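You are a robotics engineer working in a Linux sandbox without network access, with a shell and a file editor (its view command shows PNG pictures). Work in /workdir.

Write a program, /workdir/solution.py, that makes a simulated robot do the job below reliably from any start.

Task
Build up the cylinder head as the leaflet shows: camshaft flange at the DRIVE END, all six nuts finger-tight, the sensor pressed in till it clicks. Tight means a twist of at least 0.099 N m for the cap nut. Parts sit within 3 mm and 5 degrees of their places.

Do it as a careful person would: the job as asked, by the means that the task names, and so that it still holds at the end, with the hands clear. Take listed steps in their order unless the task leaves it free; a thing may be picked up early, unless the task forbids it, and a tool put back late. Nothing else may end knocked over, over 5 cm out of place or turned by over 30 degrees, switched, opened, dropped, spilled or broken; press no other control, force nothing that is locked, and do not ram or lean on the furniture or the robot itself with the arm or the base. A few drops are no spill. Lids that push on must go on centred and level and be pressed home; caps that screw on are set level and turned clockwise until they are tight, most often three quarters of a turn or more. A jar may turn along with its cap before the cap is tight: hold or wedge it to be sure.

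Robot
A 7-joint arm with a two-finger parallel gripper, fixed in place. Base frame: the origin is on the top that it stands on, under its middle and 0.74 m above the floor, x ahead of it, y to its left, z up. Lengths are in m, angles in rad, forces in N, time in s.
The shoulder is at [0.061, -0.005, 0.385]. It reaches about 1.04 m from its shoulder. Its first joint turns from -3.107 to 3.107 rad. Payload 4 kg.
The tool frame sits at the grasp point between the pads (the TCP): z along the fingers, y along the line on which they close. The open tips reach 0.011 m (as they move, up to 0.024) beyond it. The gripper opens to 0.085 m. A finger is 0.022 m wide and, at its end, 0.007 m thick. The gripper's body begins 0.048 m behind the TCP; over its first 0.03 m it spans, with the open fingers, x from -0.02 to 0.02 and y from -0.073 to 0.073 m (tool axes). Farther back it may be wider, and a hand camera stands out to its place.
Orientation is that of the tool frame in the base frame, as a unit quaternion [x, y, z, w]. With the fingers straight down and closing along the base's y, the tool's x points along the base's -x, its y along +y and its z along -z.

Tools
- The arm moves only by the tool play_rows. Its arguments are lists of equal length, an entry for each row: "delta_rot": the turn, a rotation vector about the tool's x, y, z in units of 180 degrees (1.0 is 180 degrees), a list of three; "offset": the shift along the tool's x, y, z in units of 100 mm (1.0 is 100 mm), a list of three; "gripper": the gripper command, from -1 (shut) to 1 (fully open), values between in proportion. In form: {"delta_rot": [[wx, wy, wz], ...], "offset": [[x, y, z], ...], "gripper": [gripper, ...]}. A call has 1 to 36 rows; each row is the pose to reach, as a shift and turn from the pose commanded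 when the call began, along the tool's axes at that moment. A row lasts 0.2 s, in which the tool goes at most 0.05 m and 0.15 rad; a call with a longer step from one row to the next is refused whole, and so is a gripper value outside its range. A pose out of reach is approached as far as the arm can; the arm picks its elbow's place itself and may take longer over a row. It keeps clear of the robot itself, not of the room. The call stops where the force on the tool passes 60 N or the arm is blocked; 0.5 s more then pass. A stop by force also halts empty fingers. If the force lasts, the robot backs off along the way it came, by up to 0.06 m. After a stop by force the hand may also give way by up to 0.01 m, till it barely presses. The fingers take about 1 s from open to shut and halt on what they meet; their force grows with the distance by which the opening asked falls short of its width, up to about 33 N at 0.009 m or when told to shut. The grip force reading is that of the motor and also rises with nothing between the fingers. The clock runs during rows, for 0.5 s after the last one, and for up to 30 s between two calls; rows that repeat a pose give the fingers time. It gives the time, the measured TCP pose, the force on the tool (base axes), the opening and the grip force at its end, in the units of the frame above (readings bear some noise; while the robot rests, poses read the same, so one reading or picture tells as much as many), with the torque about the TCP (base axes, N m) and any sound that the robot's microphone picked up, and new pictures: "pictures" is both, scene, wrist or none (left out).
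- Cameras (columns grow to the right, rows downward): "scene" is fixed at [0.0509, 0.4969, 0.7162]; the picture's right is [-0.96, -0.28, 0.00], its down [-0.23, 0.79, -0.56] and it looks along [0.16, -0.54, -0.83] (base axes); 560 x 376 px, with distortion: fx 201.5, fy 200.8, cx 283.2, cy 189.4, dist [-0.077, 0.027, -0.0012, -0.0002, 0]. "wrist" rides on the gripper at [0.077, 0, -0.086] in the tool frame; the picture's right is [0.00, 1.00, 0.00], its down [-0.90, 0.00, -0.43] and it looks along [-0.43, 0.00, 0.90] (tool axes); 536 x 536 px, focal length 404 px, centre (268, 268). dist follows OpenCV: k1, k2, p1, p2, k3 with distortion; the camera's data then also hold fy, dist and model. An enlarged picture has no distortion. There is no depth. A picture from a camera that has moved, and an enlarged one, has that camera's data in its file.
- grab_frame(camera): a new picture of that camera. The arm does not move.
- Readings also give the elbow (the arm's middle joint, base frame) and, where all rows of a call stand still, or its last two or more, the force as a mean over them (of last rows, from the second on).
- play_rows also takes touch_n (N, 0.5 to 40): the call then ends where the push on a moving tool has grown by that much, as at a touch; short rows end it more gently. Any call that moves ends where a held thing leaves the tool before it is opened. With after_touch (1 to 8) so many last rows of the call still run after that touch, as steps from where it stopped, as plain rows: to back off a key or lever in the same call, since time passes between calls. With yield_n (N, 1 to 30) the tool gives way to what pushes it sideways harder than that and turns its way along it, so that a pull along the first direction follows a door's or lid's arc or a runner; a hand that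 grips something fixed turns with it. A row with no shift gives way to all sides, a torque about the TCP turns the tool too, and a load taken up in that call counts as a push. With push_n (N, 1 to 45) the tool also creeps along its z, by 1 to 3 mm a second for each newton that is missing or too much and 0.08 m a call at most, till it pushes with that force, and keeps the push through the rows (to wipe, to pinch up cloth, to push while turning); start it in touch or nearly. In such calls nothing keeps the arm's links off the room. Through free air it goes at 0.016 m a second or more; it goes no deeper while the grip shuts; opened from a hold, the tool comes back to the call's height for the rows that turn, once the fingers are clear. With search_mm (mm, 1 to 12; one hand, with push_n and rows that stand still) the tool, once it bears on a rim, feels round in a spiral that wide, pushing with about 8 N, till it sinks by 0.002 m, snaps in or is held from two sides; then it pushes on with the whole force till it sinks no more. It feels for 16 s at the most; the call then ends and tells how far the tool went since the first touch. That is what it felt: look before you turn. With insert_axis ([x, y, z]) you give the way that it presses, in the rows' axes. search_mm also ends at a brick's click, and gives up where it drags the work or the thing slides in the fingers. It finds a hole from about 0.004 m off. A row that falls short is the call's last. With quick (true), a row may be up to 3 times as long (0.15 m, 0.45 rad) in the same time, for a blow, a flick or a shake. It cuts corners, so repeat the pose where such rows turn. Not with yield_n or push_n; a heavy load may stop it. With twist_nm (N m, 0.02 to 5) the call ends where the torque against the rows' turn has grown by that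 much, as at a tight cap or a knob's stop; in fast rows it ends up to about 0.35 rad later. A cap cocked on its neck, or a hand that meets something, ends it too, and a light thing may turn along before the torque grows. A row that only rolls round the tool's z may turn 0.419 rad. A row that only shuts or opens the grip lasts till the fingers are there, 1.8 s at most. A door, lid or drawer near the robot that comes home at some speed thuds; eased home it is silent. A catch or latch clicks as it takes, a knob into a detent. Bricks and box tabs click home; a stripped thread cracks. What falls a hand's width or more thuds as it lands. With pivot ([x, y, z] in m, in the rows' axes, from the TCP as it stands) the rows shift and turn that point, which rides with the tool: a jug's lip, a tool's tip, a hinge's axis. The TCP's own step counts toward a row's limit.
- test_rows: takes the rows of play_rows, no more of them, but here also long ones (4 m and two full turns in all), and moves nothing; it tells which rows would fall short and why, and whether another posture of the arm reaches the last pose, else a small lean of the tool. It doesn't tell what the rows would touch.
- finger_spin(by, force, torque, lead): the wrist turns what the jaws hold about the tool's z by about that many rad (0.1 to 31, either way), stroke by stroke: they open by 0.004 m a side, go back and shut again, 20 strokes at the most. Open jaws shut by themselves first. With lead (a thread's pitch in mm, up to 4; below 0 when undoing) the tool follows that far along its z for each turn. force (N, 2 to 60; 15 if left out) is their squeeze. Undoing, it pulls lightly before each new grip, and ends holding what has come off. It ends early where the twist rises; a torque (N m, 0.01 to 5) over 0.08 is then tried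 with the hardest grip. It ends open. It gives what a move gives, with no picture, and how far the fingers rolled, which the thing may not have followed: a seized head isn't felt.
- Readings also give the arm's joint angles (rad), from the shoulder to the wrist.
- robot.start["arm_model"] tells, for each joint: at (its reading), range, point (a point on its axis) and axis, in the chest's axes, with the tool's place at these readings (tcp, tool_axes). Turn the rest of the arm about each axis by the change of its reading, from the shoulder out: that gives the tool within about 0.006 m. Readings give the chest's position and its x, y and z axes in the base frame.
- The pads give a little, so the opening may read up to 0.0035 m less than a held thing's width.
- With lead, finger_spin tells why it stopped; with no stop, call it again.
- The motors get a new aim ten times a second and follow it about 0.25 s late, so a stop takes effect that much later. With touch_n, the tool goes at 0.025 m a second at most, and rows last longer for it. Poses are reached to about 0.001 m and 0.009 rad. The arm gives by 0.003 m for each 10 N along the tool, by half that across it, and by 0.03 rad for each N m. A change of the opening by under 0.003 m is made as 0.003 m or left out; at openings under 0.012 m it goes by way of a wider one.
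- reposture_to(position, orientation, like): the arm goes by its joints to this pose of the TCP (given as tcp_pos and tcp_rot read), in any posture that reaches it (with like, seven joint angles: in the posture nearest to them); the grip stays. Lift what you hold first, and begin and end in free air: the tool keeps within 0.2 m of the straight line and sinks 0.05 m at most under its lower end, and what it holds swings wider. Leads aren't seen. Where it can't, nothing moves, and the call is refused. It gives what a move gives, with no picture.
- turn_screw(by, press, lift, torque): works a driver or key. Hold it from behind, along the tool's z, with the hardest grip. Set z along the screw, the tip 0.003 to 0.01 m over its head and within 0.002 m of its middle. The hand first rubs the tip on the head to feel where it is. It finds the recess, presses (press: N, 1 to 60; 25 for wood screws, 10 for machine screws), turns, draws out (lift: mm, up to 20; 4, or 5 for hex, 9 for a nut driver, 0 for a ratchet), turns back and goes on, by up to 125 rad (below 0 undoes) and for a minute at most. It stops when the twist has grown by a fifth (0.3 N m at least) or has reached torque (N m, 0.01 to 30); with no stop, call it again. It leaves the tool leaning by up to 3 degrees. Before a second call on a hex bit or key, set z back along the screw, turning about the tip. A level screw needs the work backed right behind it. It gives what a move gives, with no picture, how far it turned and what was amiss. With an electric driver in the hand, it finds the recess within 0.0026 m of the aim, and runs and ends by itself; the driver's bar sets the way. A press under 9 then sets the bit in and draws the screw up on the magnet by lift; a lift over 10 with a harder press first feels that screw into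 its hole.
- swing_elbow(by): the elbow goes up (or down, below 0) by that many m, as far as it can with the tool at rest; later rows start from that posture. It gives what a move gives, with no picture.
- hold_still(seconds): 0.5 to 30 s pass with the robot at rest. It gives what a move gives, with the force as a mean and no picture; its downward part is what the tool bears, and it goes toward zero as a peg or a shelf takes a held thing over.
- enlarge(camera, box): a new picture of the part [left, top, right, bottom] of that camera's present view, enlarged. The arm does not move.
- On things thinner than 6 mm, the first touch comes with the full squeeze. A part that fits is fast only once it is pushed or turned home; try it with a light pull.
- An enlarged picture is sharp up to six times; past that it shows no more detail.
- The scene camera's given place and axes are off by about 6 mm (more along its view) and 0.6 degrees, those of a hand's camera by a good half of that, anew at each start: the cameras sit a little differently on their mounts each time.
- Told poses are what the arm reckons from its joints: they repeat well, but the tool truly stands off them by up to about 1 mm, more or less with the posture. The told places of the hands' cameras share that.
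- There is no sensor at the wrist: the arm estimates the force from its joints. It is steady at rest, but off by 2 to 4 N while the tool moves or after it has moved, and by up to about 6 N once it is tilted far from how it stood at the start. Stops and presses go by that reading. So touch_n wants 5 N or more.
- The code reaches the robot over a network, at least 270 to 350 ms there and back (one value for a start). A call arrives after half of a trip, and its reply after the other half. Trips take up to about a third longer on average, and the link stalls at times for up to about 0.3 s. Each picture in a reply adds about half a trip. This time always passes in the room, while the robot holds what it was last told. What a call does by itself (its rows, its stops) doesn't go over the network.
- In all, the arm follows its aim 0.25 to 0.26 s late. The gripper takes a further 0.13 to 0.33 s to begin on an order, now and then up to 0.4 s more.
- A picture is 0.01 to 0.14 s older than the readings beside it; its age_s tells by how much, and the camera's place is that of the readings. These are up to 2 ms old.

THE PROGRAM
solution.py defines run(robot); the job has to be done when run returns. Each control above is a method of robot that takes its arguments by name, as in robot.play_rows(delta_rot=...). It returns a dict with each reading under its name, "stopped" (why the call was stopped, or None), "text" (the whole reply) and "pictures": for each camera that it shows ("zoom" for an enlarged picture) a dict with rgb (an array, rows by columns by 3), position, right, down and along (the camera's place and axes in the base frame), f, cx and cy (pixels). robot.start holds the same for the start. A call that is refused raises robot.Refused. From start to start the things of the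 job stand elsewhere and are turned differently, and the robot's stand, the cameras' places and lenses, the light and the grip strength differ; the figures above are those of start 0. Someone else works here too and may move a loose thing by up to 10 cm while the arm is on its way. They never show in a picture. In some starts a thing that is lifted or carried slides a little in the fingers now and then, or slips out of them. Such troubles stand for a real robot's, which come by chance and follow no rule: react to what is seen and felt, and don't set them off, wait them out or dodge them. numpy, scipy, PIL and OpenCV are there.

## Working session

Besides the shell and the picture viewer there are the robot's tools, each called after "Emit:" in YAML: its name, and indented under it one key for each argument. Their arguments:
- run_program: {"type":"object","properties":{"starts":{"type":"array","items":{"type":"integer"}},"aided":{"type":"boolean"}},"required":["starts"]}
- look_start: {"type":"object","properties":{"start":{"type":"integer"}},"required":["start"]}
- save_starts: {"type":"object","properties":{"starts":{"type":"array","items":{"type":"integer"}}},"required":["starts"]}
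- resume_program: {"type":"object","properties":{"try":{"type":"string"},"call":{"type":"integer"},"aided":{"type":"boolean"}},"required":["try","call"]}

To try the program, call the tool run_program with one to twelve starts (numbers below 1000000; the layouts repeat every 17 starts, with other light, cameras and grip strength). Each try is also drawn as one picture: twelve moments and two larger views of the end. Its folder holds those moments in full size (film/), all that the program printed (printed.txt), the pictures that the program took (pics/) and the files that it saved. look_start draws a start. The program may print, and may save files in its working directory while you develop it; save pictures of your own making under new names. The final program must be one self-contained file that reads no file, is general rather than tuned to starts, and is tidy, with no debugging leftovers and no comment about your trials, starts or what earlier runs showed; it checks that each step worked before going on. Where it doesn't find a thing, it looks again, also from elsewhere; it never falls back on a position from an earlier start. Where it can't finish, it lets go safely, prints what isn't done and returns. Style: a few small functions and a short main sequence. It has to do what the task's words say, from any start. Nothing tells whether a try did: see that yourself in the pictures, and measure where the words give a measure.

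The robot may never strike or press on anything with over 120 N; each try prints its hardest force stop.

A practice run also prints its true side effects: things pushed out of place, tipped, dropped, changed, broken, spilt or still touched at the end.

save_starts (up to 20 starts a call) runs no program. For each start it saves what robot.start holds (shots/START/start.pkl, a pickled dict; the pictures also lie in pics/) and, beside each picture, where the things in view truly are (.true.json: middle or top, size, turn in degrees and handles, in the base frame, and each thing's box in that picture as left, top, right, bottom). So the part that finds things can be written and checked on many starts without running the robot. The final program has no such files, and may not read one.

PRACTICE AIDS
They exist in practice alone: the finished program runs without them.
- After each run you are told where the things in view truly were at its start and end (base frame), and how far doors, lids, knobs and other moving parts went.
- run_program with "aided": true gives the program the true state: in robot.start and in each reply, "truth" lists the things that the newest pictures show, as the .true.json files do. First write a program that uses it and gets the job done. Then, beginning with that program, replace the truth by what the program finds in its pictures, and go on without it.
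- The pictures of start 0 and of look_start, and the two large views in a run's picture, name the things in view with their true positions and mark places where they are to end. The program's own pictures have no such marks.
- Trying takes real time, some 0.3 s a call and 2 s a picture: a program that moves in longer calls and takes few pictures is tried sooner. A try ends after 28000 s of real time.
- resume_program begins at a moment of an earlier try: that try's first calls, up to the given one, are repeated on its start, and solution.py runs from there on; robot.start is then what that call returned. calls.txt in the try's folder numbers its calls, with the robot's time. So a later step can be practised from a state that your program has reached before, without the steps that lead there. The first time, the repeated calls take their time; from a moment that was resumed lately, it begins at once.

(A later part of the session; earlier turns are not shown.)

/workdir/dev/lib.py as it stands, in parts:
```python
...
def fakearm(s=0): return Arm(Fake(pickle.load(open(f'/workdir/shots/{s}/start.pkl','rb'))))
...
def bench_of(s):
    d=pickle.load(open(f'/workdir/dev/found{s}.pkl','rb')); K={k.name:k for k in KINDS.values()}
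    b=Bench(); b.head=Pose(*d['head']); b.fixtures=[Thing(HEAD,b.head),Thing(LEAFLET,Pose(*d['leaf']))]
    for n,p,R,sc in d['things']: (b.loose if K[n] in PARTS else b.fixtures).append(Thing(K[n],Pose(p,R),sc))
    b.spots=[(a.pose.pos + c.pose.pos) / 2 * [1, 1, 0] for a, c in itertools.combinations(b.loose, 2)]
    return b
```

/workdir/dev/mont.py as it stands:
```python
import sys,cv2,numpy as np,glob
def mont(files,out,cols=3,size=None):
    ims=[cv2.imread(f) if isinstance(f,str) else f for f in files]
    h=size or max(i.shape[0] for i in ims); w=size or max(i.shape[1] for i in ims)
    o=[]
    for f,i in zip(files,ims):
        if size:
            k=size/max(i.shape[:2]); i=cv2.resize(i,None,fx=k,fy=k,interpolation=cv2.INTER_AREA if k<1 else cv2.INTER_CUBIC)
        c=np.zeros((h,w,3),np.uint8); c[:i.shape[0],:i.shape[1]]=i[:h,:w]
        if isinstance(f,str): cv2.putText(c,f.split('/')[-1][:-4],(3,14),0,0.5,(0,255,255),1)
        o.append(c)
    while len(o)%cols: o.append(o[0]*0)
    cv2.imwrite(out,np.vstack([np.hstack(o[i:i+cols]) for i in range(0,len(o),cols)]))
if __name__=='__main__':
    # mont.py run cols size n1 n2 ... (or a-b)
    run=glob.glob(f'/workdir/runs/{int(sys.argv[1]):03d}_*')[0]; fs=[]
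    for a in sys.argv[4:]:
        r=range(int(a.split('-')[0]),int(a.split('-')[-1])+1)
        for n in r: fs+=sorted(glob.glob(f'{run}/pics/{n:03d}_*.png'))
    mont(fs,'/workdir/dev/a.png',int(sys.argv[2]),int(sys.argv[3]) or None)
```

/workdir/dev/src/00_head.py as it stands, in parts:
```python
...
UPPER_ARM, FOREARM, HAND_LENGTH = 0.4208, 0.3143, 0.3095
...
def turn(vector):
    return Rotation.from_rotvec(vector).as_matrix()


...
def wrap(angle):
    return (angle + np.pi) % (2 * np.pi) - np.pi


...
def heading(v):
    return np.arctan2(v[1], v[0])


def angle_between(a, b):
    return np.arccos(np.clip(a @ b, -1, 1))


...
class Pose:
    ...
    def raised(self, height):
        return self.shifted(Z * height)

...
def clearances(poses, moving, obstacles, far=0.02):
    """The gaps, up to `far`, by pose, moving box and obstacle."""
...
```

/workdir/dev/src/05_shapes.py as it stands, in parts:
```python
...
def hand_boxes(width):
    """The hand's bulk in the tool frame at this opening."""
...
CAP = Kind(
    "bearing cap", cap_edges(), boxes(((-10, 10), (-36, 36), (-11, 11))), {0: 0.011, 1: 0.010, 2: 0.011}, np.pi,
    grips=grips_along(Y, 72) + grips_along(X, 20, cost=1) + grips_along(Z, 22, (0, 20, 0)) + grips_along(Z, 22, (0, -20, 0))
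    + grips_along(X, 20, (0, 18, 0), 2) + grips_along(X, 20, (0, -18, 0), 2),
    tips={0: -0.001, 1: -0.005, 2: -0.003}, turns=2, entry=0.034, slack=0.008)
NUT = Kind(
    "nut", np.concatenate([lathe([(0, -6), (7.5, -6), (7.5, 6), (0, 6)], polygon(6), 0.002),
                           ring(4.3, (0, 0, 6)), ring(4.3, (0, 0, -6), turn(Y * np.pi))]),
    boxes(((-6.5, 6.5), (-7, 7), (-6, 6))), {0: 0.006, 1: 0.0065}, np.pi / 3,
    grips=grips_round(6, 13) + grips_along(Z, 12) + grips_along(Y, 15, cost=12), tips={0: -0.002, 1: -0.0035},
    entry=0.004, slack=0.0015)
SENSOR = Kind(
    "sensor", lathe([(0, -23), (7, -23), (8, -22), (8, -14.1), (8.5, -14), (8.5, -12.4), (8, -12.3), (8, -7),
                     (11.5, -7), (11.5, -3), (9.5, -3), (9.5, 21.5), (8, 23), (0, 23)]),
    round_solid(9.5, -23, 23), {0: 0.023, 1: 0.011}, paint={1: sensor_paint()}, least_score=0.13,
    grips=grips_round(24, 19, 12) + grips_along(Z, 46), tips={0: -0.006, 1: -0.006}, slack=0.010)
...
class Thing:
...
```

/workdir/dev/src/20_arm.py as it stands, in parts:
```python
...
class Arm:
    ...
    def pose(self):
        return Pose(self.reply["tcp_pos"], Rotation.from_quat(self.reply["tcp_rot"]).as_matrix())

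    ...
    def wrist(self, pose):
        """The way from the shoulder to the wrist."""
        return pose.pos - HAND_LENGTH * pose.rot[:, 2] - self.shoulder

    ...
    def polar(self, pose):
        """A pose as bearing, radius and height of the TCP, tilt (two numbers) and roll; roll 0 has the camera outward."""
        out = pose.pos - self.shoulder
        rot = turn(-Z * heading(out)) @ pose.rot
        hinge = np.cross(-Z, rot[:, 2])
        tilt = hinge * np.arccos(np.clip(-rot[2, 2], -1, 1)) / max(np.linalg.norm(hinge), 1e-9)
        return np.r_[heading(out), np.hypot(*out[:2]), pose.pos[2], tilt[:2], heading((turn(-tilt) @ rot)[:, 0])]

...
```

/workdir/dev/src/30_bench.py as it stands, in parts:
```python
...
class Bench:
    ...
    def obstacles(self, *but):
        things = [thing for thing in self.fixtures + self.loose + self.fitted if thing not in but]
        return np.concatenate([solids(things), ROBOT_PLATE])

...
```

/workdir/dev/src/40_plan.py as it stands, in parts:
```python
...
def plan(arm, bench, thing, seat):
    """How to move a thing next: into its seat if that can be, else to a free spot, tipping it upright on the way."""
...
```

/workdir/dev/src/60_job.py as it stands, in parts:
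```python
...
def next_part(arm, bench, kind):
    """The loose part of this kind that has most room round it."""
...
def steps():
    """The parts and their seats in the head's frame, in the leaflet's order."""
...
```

```bash
cd /workdir && cat > dev/tp.py <<'E'
exec(open('/workdir/dev/lib.py').read())
import time
cv2.setNumThreads(1)
def tilt(p): return round(np.degrees(angle_between(p.rot[:,2],-Z)))
for s in map(int,sys.argv[1:]):
    b=bench_of(s); arm=fakearm(s); t0=time.time(); o=f'{s}:'
    for kind,seat in steps():
        seat=b.head@seat
        if not any(t.kind is kind for t in b.loose): o+=' MISSING'; continue
        th=next_part(arm,b,kind); o+=' '+kind.name[:3]
        try:
            for i in range(4):
                m,final=plan(arm,b,th,seat.raised(0.008) if kind is NUT else seat)
                gap=clearances([th.pose@m.hold],hand_boxes(m.opening),b.obstacles(th)).min()
                o+=f"({tilt(th.pose@m.hold)}>{tilt(m.goal@m.hold)} c{m.cost:.0f}"+(f" g{gap*1000:.0f}" if gap<0.006 else '')+(f" w{m.width*1000:.0f}" if kind in (CAP,SENSOR) else '')+")"
                if final: break
                th.pose=m.goal
        except Mishap as e: o+=f' !!{e}'
        b.loose.remove(th); b.fitted.append(Thing(kind,seat))
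    print(o,f'{time.time()-t0:.0f}s',flush=True)
E
(python3 dev/tp.py 0 1 2 3 4 5 6 7 8 > /tmp/a.txt 2>&1 & python3 dev/tp.py 9 10 11 12 13 14 15 16 > /tmp/b.txt 2>&1; wait; cat /tmp/a.txt /tmp/b.txt | sed 's/(0>0 c[0-9]\?[0-9]\( w[0-9]*\)\?)//g')
python3 - <<'E'
exec(open('/workdir/dev/lib.py').read())
for s in (2,7,9,16):
    arm=fakearm(s); pose=arm.pose; reach=arm.wrist(pose); span=np.linalg.norm(reach)
    bend = np.arccos((span ** 2 - UPPER_ARM ** 2 - FOREARM ** 2) / (2 * UPPER_ARM * FOREARM))
    pitch = np.arccos(reach[2] / span) - np.arctan2(FOREARM * np.sin(bend), UPPER_ARM + FOREARM * np.cos(bend))
    hand = turn(-Y * (pitch + bend)) @ turn(-Z * heading(reach)) @ pose.rot
    swivel = np.arctan(hand[1, 2] / (hand[0, 2] + 1e-9)) if hand[2, 2] < 0.97 else 0.0
    print(arm.reply['joint angles'],swivel,wrap(swivel - heading([hand[1, 1] + hand[0, 0], hand[1, 0] - hand[0, 1]]) + np.pi),arm.polar(pose)[5])
E
```

```text
0: tap(1>0 c3) tap(1>0 c3) tap(1>0 c3) tap(3>0 c3) tap(4>0 c3) tap(2>0 c3) tap(3>0 c3) tap(1>0 c3) cam(1>30 c28) bea(1>0 c1 w72) bea(1>0 c1 w72) bea nut(15>15 c9) nut(1>0 c5) nut(8>8 c9) nut(1>0 c2) nut(1>0 c2) nut(1>0 c2) sen(22>22 c4 w19) 2s
1: tap(7>8 c7) tap(9>8 c6) tap(2>0 c4) tap(5>0 c3) tap(2>0 c2) tap(1>0 c3) tap(3>0 c3) tap(25>22 c9) cam(29>30 c32 g5) bea(4>0 c1 w72) bea(23>22 c5 w72) bea nut(2>0 c3) nut(1>0 c3) nut(1>0 c2) nut(6>8 c5) nut nut(22>22 c19 g4) sen(20>22 c5 w19) 2s
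2: tap(6>8 c7) tap(8>8 c6) tap(3>0 c4) tap(6>8 c6) tap(1>0 c3) tap(2>0 c3) tap(18>22 c10) tap(30>30 c14) cam(21>30 c30) bea(45>45 c14 w20) bea(21>22 c4 w72) bea(11>8 c7 g5 w72) nut(1>0 c5) nut(1>0 c2) nut(2>0 c2) nut(8>8 c5) nut(1>0 c2) nut sen(22>22 c4 w19) 2s
3: tap(1>0 c3) tap(2>0 c3) tap(1>0 c3) tap(1>0 c3) tap(16>15 c9) tap(1>0 c3) tap(1>0 c3) tap(2>0 c3) cam(1>30 c28) bea(2>0 c1 w72) bea bea(14>15 c9 w20) nut(1>0 c2) nut(2>0 c5) nut(1>0 c2) nut(1>0 c5) nut(2>0 c4) nut sen(20>22 c4 w19) 2s
4: tap(5>0 c3) tap(2>0 c3) tap(3>0 c3) tap(2>0 c3) tap tap(2>0 c3) tap(2>0 c3) tap(2>0 c3) cam(8>30 c29) bea(2>0 c1 w72) bea(1>0 c3 g3 w72) bea(4>0 c1 w72) nut(1>0 c2) nut(1>0 c2) nut(13>15 c12) nut(1>0 c2) nut(1>0 c3) nut(1>0 c3) sen !!there is no room to take the sensor 2s
5: tap(18>15 c7) tap(7>8 c6) tap(19>22 c9) tap(2>0 c3) tap(1>0 c3) tap(2>0 c3) tap(2>0 c3) tap(4>0 c3) cam(0>30 c28) bea(15>15 c5 w72) bea(27>22 c7 w72) bea(20>22 c9 w20) nut(1>0 c2) nut(1>0 c4) nut(1>0 c2) nut(7>8 c5) nut(1>0 c5) nut !!there is no room to take the nut sen(21>22 c4 w19) 2s
6: tap(3>0 c3) tap(2>0 c3) tap(1>0 c2) tap(1>0 c3) tap(2>0 c3) tap(3>0 c3) tap(3>0 c3) tap(1>0 c2) cam(7>30 c28) bea(13>15 c3 w72) bea(24>22 c5 w72) bea(3>0 c1 w72) nut(1>0 c3) nut(1>0 c4) nut(1>0 c5) nut(1>0 c2) nut(1>0 c2) nut(7>8 c12 g6) sen(22>22 c4 w19) 2s
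7: tap(1>0 c3) tap(3>0 c3) tap(1>0 c3) tap(30>30 c11) tap(3>0 c3) tap tap(17>15 c21 g2) tap(9>8 c23 g2) cam(1>30 c28) bea(45>45 c10 w20) bea(4>0 c1 w72) bea(8>8 c10 w20) nut(44>45 c12) nut(9>8 c8) nut(1>0 c2) nut(1>0 c3) nut(1>0 c3) nut sen(21>22 c5 w19) 2s
8: tap(1>0 c3) tap tap(2>0 c3) tap(1>0 c3) tap(21>22 c8) tap(2>0 c3) tap(1>0 c3) tap(2>0 c3) cam(2>30 c28) bea(45>45 c12 w20) bea(4>0 c2 w72) bea(14>15 c11 g6 w20) nut(1>0 c7) nut(1>0 c3) nut nut(46>45 c14) nut(1>0 c3) nut(1>0 c3) sen(22>22 c4 w19) 2s
9: tap(1>0 c3) tap(1>0 c3) tap(17>22 c9) tap(15>15 c7) tap(2>0 c3) tap(1>0 c3) tap tap(16>15 c18 g4) cam(1>30 c28) bea bea(22>22 c5 w72) bea(1>0 c1 w72) nut(8>8 c4) nut nut(1>0 c2) nut(1>0 c3) nut(8>8 c4) nut(1>0 c2) sen(21>22 c4 w19) 2s
10: tap tap(3>0 c3) tap(15>15 c8) tap(4>0 c3) tap(2>0 c3) tap(44>45 c21 g3) tap(10>8 c6) tap(31>30 c21 g5) cam(1>30 c28) bea(18>15 c3 w72) bea(1>0 c2 w72) bea(8>8 c10 w20) nut(45>45 c12) nut(1>0 c2) nut(1>0 c4) nut(1>0 c3) nut(1>0 c2) nut(1>0 c2) sen(22>22 c4 w19) 2s
11: tap tap(1>0 c3) tap(4>0 c3) tap(1>0 c3) tap(17>15 c8) tap(1>0 c3) tap(2>0 c3) tap(7>8 c6) cam(2>30 c28) bea(4>0 c1 w72) bea(27>30 c22 w20) bea(12>15 c9 w20) nut(1>0 c6) nut(2>0 c6) nut(1>0 c6) nut(1>0 c2) nut(1>0 c2) nut sen(43>45 c67 w19)(45>45 c8 w19)(22>22 c4 w19) 2s
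12: tap(2>0 c3) tap(1>0 c3) tap(3>0 c3) tap(3>0 c3) tap(3>0 c3) tap tap(2>0 c3) tap(3>0 c3) cam(14>30 c30) bea(44>45 c11 w20) bea(13>8 c3 w72) bea(15>15 c9 w20) nut(1>0 c2) nut(1>0 c2) nut(3>0 c4) nut(1>0 c3) nut(1>0 c3) nut(1>0 c2) sen(20>22 c4 w19) 2s
13: tap(3>0 c3) tap(1>0 c3) tap tap(1>0 c3) tap(1>0 c3) tap(1>0 c3) tap(8>8 c6) tap(22>22 c22 g1) cam(2>30 c28) bea(31>30 c6 w72) bea(4>0 c1 w72) bea(15>15 c3 w72) nut(1>0 c4) nut(9>8 c7) nut(1>0 c3) nut(7>8 c5) nut(1>0 c3) nut(3>0 c3) sen(21>22 c4 w19) 2s
14: tap(1>0 c3) tap(7>8 c6) tap(2>0 c3) tap(1>0 c2) tap(1>0 c3) tap(2>0 c2) tap(2>0 c3) tap(0>0 c8 g5) cam(2>30 c28) bea(29>30 c7 w72) bea(3>0 c2 w72) bea nut nut(44>45 c13) nut(9>8 c5) nut nut(1>0 c3) nut(1>0 c3) sen(21>22 c4 w19) 2s
15: tap(1>0 c3) tap(13>15 c7) tap(5>0 c3) tap(1>0 c3) tap(1>0 c2) tap(1>0 c3) tap(2>0 c3) tap cam(14>30 c30) bea(51>45 c9 w72) bea(2>0 c1 w72) bea(15>22 c4 w72) nut(44>45 c11) nut(2>0 c3) nut(1>0 c2) nut(1>0 c2) nut(1>0 c2) nut(1>0 c2) sen(21>22 c4 w19) 2s
16: tap(9>8 c5) tap(2>0 c3) tap(23>22 c9) tap(1>0 c3) tap(1>0 c3) tap(3>0 c3) tap(1>0 c3) tap(3>0 c3) cam(0>30 c28) bea(22>22 c6 w72) bea(19>15 c4 w72) bea(1>0 c2 w72) nut(9>8 c8) nut(1>0 c3) nut(1>0 c4) nut(1>0 c3) nut(1>0 c2) MISSING sen(14>15 c4 w19) 2s
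[1.312, 0.417, 0.03, 1.401, -0.012, 1.323, 1.859] 0.0 1.8473687559327283 1.8473687559327283
[0.506, 0.473, -0.225, 1.391, 0.106, 1.29, 2.407] 0.0 2.49340885077764 2.49340885077764
[0.335, 0.494, -0.347, 1.374, 0.169, 1.304, 2.452] 0.0 2.5898710461462917 2.5898710461462917
[1.127, 0.325, -0.075, 1.492, 0.024, 1.325, 1.937] 0.0 1.9574375962651374 1.9574375962651376
```

```bash
cd /workdir && ls dev dev/src && wc -l dev/src/*.py
```

```text
dev:
a.png
b.png
base0.py
build.sh
d5.npy
db.pkl
debug.py
e1.py
e2.py
e3.py
e4.py
e5.py
e6.py
found0.pkl
found1.pkl
found10.pkl
found11.pkl
found12.pkl
found13.pkl
found14.pkl
found15.pkl
found16.pkl
found2.pkl
found3.pkl
found4.pkl
found5.pkl
found6.pkl
found7.pkl
found8.pkl
found9.pkl
geo.py
kin0.py
lib.py
mont.py
o.sh
quiet.py
sheet.py
sheet0.png
sheet1.png
show.py
src
src_old1
t.py
t2.py
tp.py
x0.py
x1.py

dev/src:
00_head.py
05_shapes.py
10_view.py
15_find.py
20_arm.py
30_bench.py
40_plan.py
50_handle.py
60_job.py
  166 dev/src/00_head.py
  216 dev/src/05_shapes.py
  135 dev/src/10_view.py
  129 dev/src/15_find.py
  135 dev/src/20_arm.py
  117 dev/src/30_bench.py
  103 dev/src/40_plan.py
  113 dev/src/50_handle.py
  141 dev/src/60_job.py
 1255 total
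```

```bash
cd /workdir && cat dev/src/00_head.py dev/src/05_shapes.py
```

```text
"""Build up the cylinder head: tappets, camshaft, bearing caps, nuts, sensor."""
import itertools
from collections import Counter
from dataclasses import dataclass, field, replace

import cv2
import numpy as np
from scipy.optimize import least_squares
from scipy.spatial.transform import Rotation

# The head's frame: x runs from the drive end to the sensor end, z = 0 is the bench.
DECK_Z, SADDLE_Z, STUD_Z = 0.095, 0.131, 0.165
BOLT_HOLES = np.array([[x, y, DECK_Z] for x in (-0.165, -0.094, 0, 0.094, 0.165) for y in (-0.048, 0.048)])
BORES_X = (-0.148, -0.112, -0.076, -0.040, 0.040, 0.076, 0.112, 0.148)
SADDLES_X = (0.0, -0.188, 0.188)
STUD_Y = 0.026
SENSOR_BORE = (0.130, 0.046)
NUT_TIGHT_Z = 0.1593
LEAD = 0.00125 / (2 * np.pi)

UPPER_ARM, FOREARM, HAND_LENGTH = 0.4208, 0.3143, 0.3095
CAMERA_AT = np.array([0.077, 0.0, -0.086])
CAMERA_PITCH = 0.4445
MAP_PIXEL = 0.0013
ROUGH_DOUBT = np.array([0.003, 0.003, 0.003, 0.05, 0.05, 0.1])
HELD_DOUBT = np.array([0.001, 0.0003, 0.002, 0.01, 0.05, 0.01])
HEAD_DOUBT = np.array([0.0007, 0.0007, 0.0007, 0.0002, 0.0002, 0.001])
HOVER = 0.055
X, Y, Z = np.eye(3)
RANDOM = np.random.default_rng(0)


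class Mishap(Exception):
    """Something went wrong that another try may mend."""


class Lost(Mishap):
    """A part is no longer where it should be; it was last at `place`."""

    def __init__(self, text, place):
        super().__init__(text)
        self.place = place


class Failed(Exception):
    """A step could not be done."""


# ---------------------------------------------------------------- geometry

def turn(vector):
    return Rotation.from_rotvec(vector).as_matrix()


def turn_vector(rot):
    return Rotation.from_matrix(rot).as_rotvec()


def wrap(angle):
    return (angle + np.pi) % (2 * np.pi) - np.pi


def unit(v):
    return v / np.maximum(np.linalg.norm(v, axis=-1, keepdims=True), 1e-12)


def heading(v):
    return np.arctan2(v[1], v[0])


def angle_between(a, b):
    return np.arccos(np.clip(a @ b, -1, 1))


def shortest_turn(a, b):
    return turn(unit(np.cross(a, b)) * angle_between(a, b))


def level(angle):
    return np.array([np.cos(angle), np.sin(angle), 0.0])


class Pose:
    """A rigid placement; `a @ b` chains two of them and `a(points)` moves points."""

    def __init__(self, pos=(0, 0, 0), rot=np.eye(3)):
        self.pos, self.rot = np.array(pos, float), np.array(rot, float)

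    def __call__(self, points):
        return np.asarray(points) @ self.rot.T + self.pos

    def __matmul__(self, other):
        return Pose(self(other.pos), self.rot @ other.rot)

    def carry(self, items):
        """Move boxes or edges, which are arrays of one point and three vectors each."""
        moved = items @ self.rot.T
        moved[:, 0] += self.pos
        return moved

    def inverse(self):
        return Pose(-self.pos @ self.rot, self.rot.T)

    def shifted(self, shift):
        return Pose(self.pos + shift, self.rot)

    def raised(self, height):
        return self.shifted(Z * height)

    def at_height(self, z):
        return Pose([*self.pos[:2], z], self.rot)

    def nudged(self, step):
        """Shifted by step[:3] and turned by step[3:], both in the outer frame."""
        return Pose(self.pos + step[:3], turn(step[3:]) @ self.rot)


def pointing_down(yaw, lean=0.0):
    """Tool axes with the camera towards `yaw`; a positive lean swings the fingers that way too."""
    return turn(Z * yaw) @ np.diag([1.0, -1.0, -1.0]) @ turn(Y * lean)


def spun(angle):
    return Pose(rot=turn(Z * angle))


def boxes(*ranges):
    """Boxes (middle and three half edges) from their x, y and z ranges in mm."""
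    ranges = np.array(ranges, float).reshape(-1, 3, 2) / 1000
    return np.concatenate([ranges.mean(axis=2)[:, None], np.ptp(ranges, axis=2)[:, None] / 2 * np.eye(3)], axis=1)


def box_gaps(a, b):
    """The gap between the boxes of each pair; below zero where they overlap."""
    sides_a, sides_b = unit(a[:, 1:]), unit(b[:, 1:])
    across = np.cross(sides_a[:, :, None], sides_b[:, None]).reshape(-1, 9, 3)
    axes = np.concatenate([sides_a, sides_b, unit(across + 1e-9)], axis=1)
    spans = np.abs(axes @ np.concatenate([a[:, :1] - b[:, :1], a[:, 1:], b[:, 1:]], axis=1).transpose(0, 2, 1))
    return (spans[..., 0] - spans[..., 1:].sum(axis=2)).max(axis=1)


def clearances(poses, moving, obstacles, far=0.02):
    """The gaps, up to `far`, by pose, moving box and obstacle."""
    placed = np.array([pose.carry(moving) for pose in poses])
    reaches = np.abs(placed[:, :, 1:]).sum(axis=2) + far
    near = np.ones((*placed.shape[:2], len(obstacles)), bool)
    for axis, extents in enumerate(np.abs(obstacles[:, 1:]).sum(axis=1).T):
        near &= np.abs(placed[:, :, :1, axis] - obstacles[:, 0, axis]) < reaches[:, :, axis, None] + extents
    i, j, k = np.nonzero(near)
    gaps = np.full(near.shape, far)
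    gaps[i, j, k] = np.minimum(box_gaps(placed[i, j], obstacles[k]), far)
    return gaps


def hidden(eye, points, obstacles):
    """Which of the points are behind or inside an obstacle, as seen from `eye`."""
    blocked = np.zeros(len(points), bool)
    for box in obstacles:
        to_cube = np.linalg.inv(box[1:])
        start, way = (eye - box[0]) @ to_cube, (points - eye) @ to_cube + 1e-12
        low, high = (-1 - start) / way, (1 - start) / way
        enters, leaves = np.minimum(low, high).max(axis=1), np.maximum(low, high).min(axis=1)
        blocked |= (enters < np.minimum(leaves, 0.995)) & (leaves > 0)
    return blocked


# ---------------------------------------------------------------- shapes (in mm)

def polygon(sides):
    angles = (np.arange(sides) + 0.5) * 2 * np.pi / sides
    return np.c_[np.cos(angles), np.sin(angles)]


def line(start, way, facings, spacing=0.003):
    """Samples of an edge: point, direction, and two normals that must both face the camera for it to show."""
    count = int(np.ceil(np.linalg.norm(way) / spacing))
    return [[start + way * (i + 0.5) / count, unit(way), a, b] for i in range(count) for a, b in facings]


def lathe(profile, corners=polygon(24), spacing=0.003):
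    """The edges of a solid whose cross-section `corners` is scaled by the (radius, z) profile."""
    grid = np.array([[[r * x, r * y, z] for x, y in corners] for r, z in profile]) / 1000
    around, up = np.roll(grid, -1, axis=1) - grid, np.diff(grid, axis=0)
    faces = unit(np.cross(around[:-1] + around[1:], up))
    edges = []
    for j, i in np.ndindex(faces.shape[:2]):
        face, beside, below = faces[j, i], faces[j, i - 1], faces[j - 1, i]
        if j > 0:
            hollow = below @ up[j, i] > 1e-6
            edges += line(grid[j, i], around[j, i], [(below, face)] if hollow else [(face, face), (-face, below)], spacing)
        if abs(face[2]) < 0.5:
            edges += line(grid[j, i], up[j, i], [(face, face if len(corners) < 8 else -beside), (-face, beside)], spacing / 2)
    return np.array(edges)


def block(half_x, half_y, low, high, spacing=0.003):
    return lathe([(0, low), (1, low), (1, high), (0, high)], np.sign(polygon(4)) * [half_x, half_y], spacing)


def ring(radius, at, rot=np.eye(3)):
    """A circle on a flat face."""
    return Pose(np.array(at) / 1000, rot).carry(lathe([(radius + 1, 0), (radius, 0), (0, 0)]))


def cap_edges():
    edges = [block(10, 36, -11, 11)]
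    edges += [ring(4.6, (0, y, 11 * side), turn(Y * np.arccos(side))) for y in (-26, 26) for side in (1, -1)]
    edges += [ring(13.6, (10 * side, 0, -11), turn(Y * side * np.pi / 2)) for side in (1, -1)]
    edges += [line(np.array([-0.01, y, -0.011]), X * 0.02, [(-Z, -Z)]) for y in (-0.0136, 0.0136)]
    edges = np.concatenate(edges)
    return edges[(edges[:, 0, 2] > -0.0111) & (np.hypot(edges[:, 0, 1], edges[:, 0, 2] + 0.011) > 0.0133)]


def patches(z, *groups):
    """Points of a top view with weights for its tones. A group is the weights and some areas (x0, x1, y0, y1)."""
    marks = []
    for weights, areas in groups:
        points = [(x, y, z) for x0, x1, y0, y1 in areas for x in np.arange(x0 + 0.5, x1) for y in np.arange(y0 + 0.5, y1)]
        marks.append(np.c_[np.array(points) / 1000, np.tile(weights / len(points), (len(points), 1))])
    return np.concatenate(marks)


LIGHT, GREEN, WARM = np.eye(3)
CAMSHAFT_BANDS = sorted([(1000 * x - 7, 1000 * x + 7, 16) for x in BORES_X] + [
    (-10.3, 10.3, 13), (177.7, 198.3, 13), (-204, -199.5, 17), (-176.5, -172, 17), (-229.5, -219.5, 20.5)])


def camshaft_paint():
    gaps = [(a[1], b[0]) for a, b in zip(CAMSHAFT_BANDS, CAMSHAFT_BANDS[1:]) if not -200 < a[1] < -190]
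    return patches(44, (LIGHT, [(a, b, -6, 6) for a, b, _ in CAMSHAFT_BANDS] + [(-199, -177, -6, 6)]),
                   (-LIGHT, [(a, b, -6, 6) for a, b in gaps]))


def sensor_paint():
    return patches(17, (0.6 * LIGHT, [(-22, -8, -6, 6)]), (GREEN, [(-16, -10, -6, 6)]), (-0.7 * LIGHT, [(-6, 22, -10, 10)]),
                   (-0.3 * LIGHT, [(-30, -25, -9, 9), (-24, -8, 10, 15), (-24, -8, -15, -10)]),
                   (0.4 * LIGHT, [(0, 28, 13, 18), (0, 28, -18, -13), (26, 31, -13, 13)]))


def rest_paint():
    def pairs(*xs):
        return [(x - 8, x + 8, y - 5, y + 5) for x in xs for y in (-23, 23)]

    return patches(36, (WARM, pairs(-94, 94)), (-WARM, pairs(-124, -64, 64, 124)))


def leaflet_paint():
    return patches(0, (0.8 * LIGHT, [(-210, 210, 1, 9)]), (-0.8 * LIGHT, [(-210, 210, -16, -8)]),
                   (0.2 * LIGHT, [(-205, -180, 1, 15), (180, 205, 1, 15)]),
                   (-0.2 * LIGHT, [(-245, -220, 1, 15), (220, 245, 1, 15)]))


def camshaft_edges():
    profile = [(0, -229.5)] + [point for a, b, r in CAMSHAFT_BANDS for point in ((10.5, a), (r, a), (r, b), (10.5, b))]
    edges = lathe(profile, polygon(16), 0.007)
    radii = np.hypot(edges[:, 0, 0], edges[:, 0, 1])
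    keep = np.where(np.abs(edges[:, 1, 2]) > 0.5, np.abs(radii - 0.016) > 0.0005, radii > 0.011)
    return edges[keep]


def hand_boxes(width):
    """The hand's bulk in the tool frame at this opening."""
    half, tip = 500 * width, 1000 * tip_reach(width)
    fingers = [((-11, 11), (side * half, side * (half + thick)), (tip - back, tip - front))
               for side in (1, -1) for thick, front, back in ((7.5, 0, 8), (14, 8, 42))]
    links = [((-deep, deep), (side * half, side * (half + 32)), (-48, tip - front))
             for side in (1, -1) for deep, front in ((14, 42), (20, 50))]
    return boxes(*fingers, *links, ((-20, 20), (38, 75), (-100, -35)), ((-20, 20), (-75, -38), (-100, -35)),
                 ((-20, 20), (-38, 38), (-75, -48)), ((-38, 38), (-38, 38), (-170, -75)),
                 ((-55, -33), (-18, 18), (-115, -72)), ((-47, 47), (-47, 47), (-350, -170)),
                 ((0, 85), (-45, 45), (-170, -125)), ((38, 96), (-22, 22), (-125, -76)))


def tip_reach(width):
    """How far the fingertips stand beyond the TCP at this opening."""
    return np.sqrt(0.0571 ** 2 - (width / 2 - 0.0049) ** 2) - 0.0324


def round_solid(radius, low, high):
    """Three crossed boxes that stand for a cylinder."""
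    box = boxes(((-radius, radius), (-0.45 * radius, 0.45 * radius), (low, high)))
    return np.concatenate([spun(angle).carry(box) for angle in np.arange(3) * np.pi / 3])


def grips_round(count, width, z=0, start=0.0, cost=0):
    """Grips from all round the z axis; a grip is a closing axis, a width, the point between the pads and a cost."""
    return [(level(start + 2 * np.pi * i / count), width / 1000, Z * z / 1000, cost) for i in range(count)]


def grips_along(axis, width, point=(0, 0, 0), cost=0):
    return [(side * axis, width / 1000, np.array(point) / 1000, cost) for side in (1, -1)]


@dataclass(eq=False)
class Kind:
    """A kind of thing. Its dicts go by the quarter turns that it is tipped from having its z up."""
    name: str
    edges: np.ndarray
    solid: np.ndarray
    heights: dict                               # of its origin above what it rests on
    yaw_span: float = 0.0                       # of the turns about z that look different
    paint: dict = field(default_factory=dict)   # for things that show patches better than edges
    least_score: float = 0.4
    grips: list = ()
    tips: dict = None                           # height of the fingertips above a grip's point
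    turns: int = 24                             # ways round in which it goes into its place
    entry: float = 0.016                        # how far above its place it first meets the head
    slack: float = 0.006                        # how far above its place it may be let go

    def resting(self, quarters):
        return Pose(Z * self.heights[quarters], turn(Y * quarters * np.pi / 2))


TAPPET = Kind(
    "tappet", lathe([(0, -13), (14.5, -13), (15.5, -12), (15.5, -2.5), (15.5, 1.5), (15.5, 12), (14.5, 13), (12, 13), (0, 13)]),
    round_solid(15, -13, 13), {0: 0.013, 1: 0.0155, 2: 0.013},
    grips=grips_round(24, 31) + grips_along(Z, 26), tips={0: 0.004, 1: -0.007, 2: -0.002})
CAMSHAFT = Kind(
    "camshaft", camshaft_edges(),
    np.concatenate([round_solid(*part) for part in ((10, -219, 204), (20, -230, -219), (17, -204, -172),
                                                    (22, -155, -33), (22, 33, 155))]),
    {1: 0.028}, paint={1: camshaft_paint()}, least_score=0.22,
    grips=grips_round(48, 21, -22), tips={1: -0.012}, turns=48, entry=0.046, slack=0.003)
CAP = Kind(
    "bearing cap", cap_edges(), boxes(((-10, 10), (-36, 36), (-11, 11))), {0: 0.011, 1: 0.010, 2: 0.011}, np.pi,
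    grips=grips_along(Y, 72) + grips_along(X, 20, cost=1) + grips_along(Z, 22, (0, 20, 0)) + grips_along(Z, 22, (0, -20, 0))
    + grips_along(X, 20, (0, 18, 0), 2) + grips_along(X, 20, (0, -18, 0), 2),
    tips={0: -0.001, 1: -0.005, 2: -0.003}, turns=2, entry=0.034, slack=0.008)
NUT = Kind(
    "nut", np.concatenate([lathe([(0, -6), (7.5, -6), (7.5, 6), (0, 6)], polygon(6), 0.002),
                           ring(4.3, (0, 0, 6)), ring(4.3, (0, 0, -6), turn(Y * np.pi))]),
    boxes(((-6.5, 6.5), (-7, 7), (-6, 6))), {0: 0.006, 1: 0.0065}, np.pi / 3,
    grips=grips_round(6, 13) + grips_along(Z, 12) + grips_along(Y, 15, cost=12), tips={0: -0.002, 1: -0.0035},
    entry=0.004, slack=0.0015)
SENSOR = Kind(
    "sensor", lathe([(0, -23), (7, -23), (8, -22), (8, -14.1), (8.5, -14), (8.5, -12.4), (8, -12.3), (8, -7),
                     (11.5, -7), (11.5, -3), (9.5, -3), (9.5, 21.5), (8, 23), (0, 23)]),
    round_solid(9.5, -23, 23), {0: 0.023, 1: 0.011}, paint={1: sensor_paint()}, least_score=0.13,
    grips=grips_round(24, 19, 12) + grips_along(Z, 46), tips={0: -0.006, 1: -0.006}, slack=0.010)
REST = Kind(
    "camshaft rest", np.concatenate([Pose([x, y, 0]).carry(block(8, 4.5, 0, 38))
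                                     for x in (-0.094, 0.094) for y in (-0.0235, 0.0235)]),
    boxes(((-200, 200), (-8, 8), (0, 8)), *[((x - 8, x + 8), (-28, 28), (0, 38)) for x in (-94, 94)]), {0: 0.0}, np.pi,
    {0: rest_paint()}, 0.2)
STAND = Kind(
    "sensor stand", np.concatenate([lathe([(0, -9), (18, -9), (18, 9), (0, 9)]), ring(8.5, (0, 0, 9))]),
    round_solid(18, -9, 9), {0: 0.009})
LEAFLET = Kind(
    "leaflet", np.array(line(-0.21 * X, 0.42 * X, [(Z, Z)], 0.01)),
    Pose(rot=turn(-X * 0.475)).carry(boxes(((-225, 225), (-5, 100), (0, 300)))), {0: 0.0}, np.pi / 2,
    {0: leaflet_paint()})
HEAD = Kind(
    "cylinder head", np.concatenate([ring(6.7, 1000 * hole) for hole in BOLT_HOLES]),
    boxes(((-214, 214), (-68.5, 68.5), (0, 94)),
          *[((-214, 214), (61 * s, 68.5 * s), (95, 101)) for s in (1, -1)],
          *[((207 * s, 214 * s), (-68, 68), (95, 101)) for s in (1, -1)],
          *[((x - 20, x + 20), (-93, 93), (0, 15)) for x in (-165, 165)],
          *[((x - 8, x + 8), (-90, 90), (15, 21)) for x in (-165, 165)],
          *[((x - 10, x + 10), (-36, 36), (95, 131)) for x in (-188, 0, 188)],
          *[((x - 4, x + 4), (y - 4, y + 4), (131, 165)) for x in (-188, 0, 188) for y in (-26, 26)]), {0: 0.0})
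ROBOT_PLATE = boxes(((-120, 120), (-140, 220), (0, 100)))
ROBOT_COLUMNS = boxes(((0, 120), (-60, 60), (100, 450)), ((-85, -35), (145, 195), (100, 900)))
BENCH_TOP = boxes(((-2000, 2000), (-2000, 2000), (-100, -2)))
LOW_CLUTTER = boxes(((-2000, 2000), (-2000, 2000), (-100, 30)))


@dataclass(eq=False)
class Thing:
    kind: Kind
    pose: Pose
    score: float = 0.0

    @property
    def solid(self):
        return self.pose.carry(self.kind.solid)

    @property
    def quarters(self):
        """How far it is tipped: 0 (upright), 1 (on its side) or 2 (upside down)."""
        return min(self.kind.heights, key=lambda q: abs(angle_between(self.pose.rot[:, 2], Z) - q * np.pi / 2))
```

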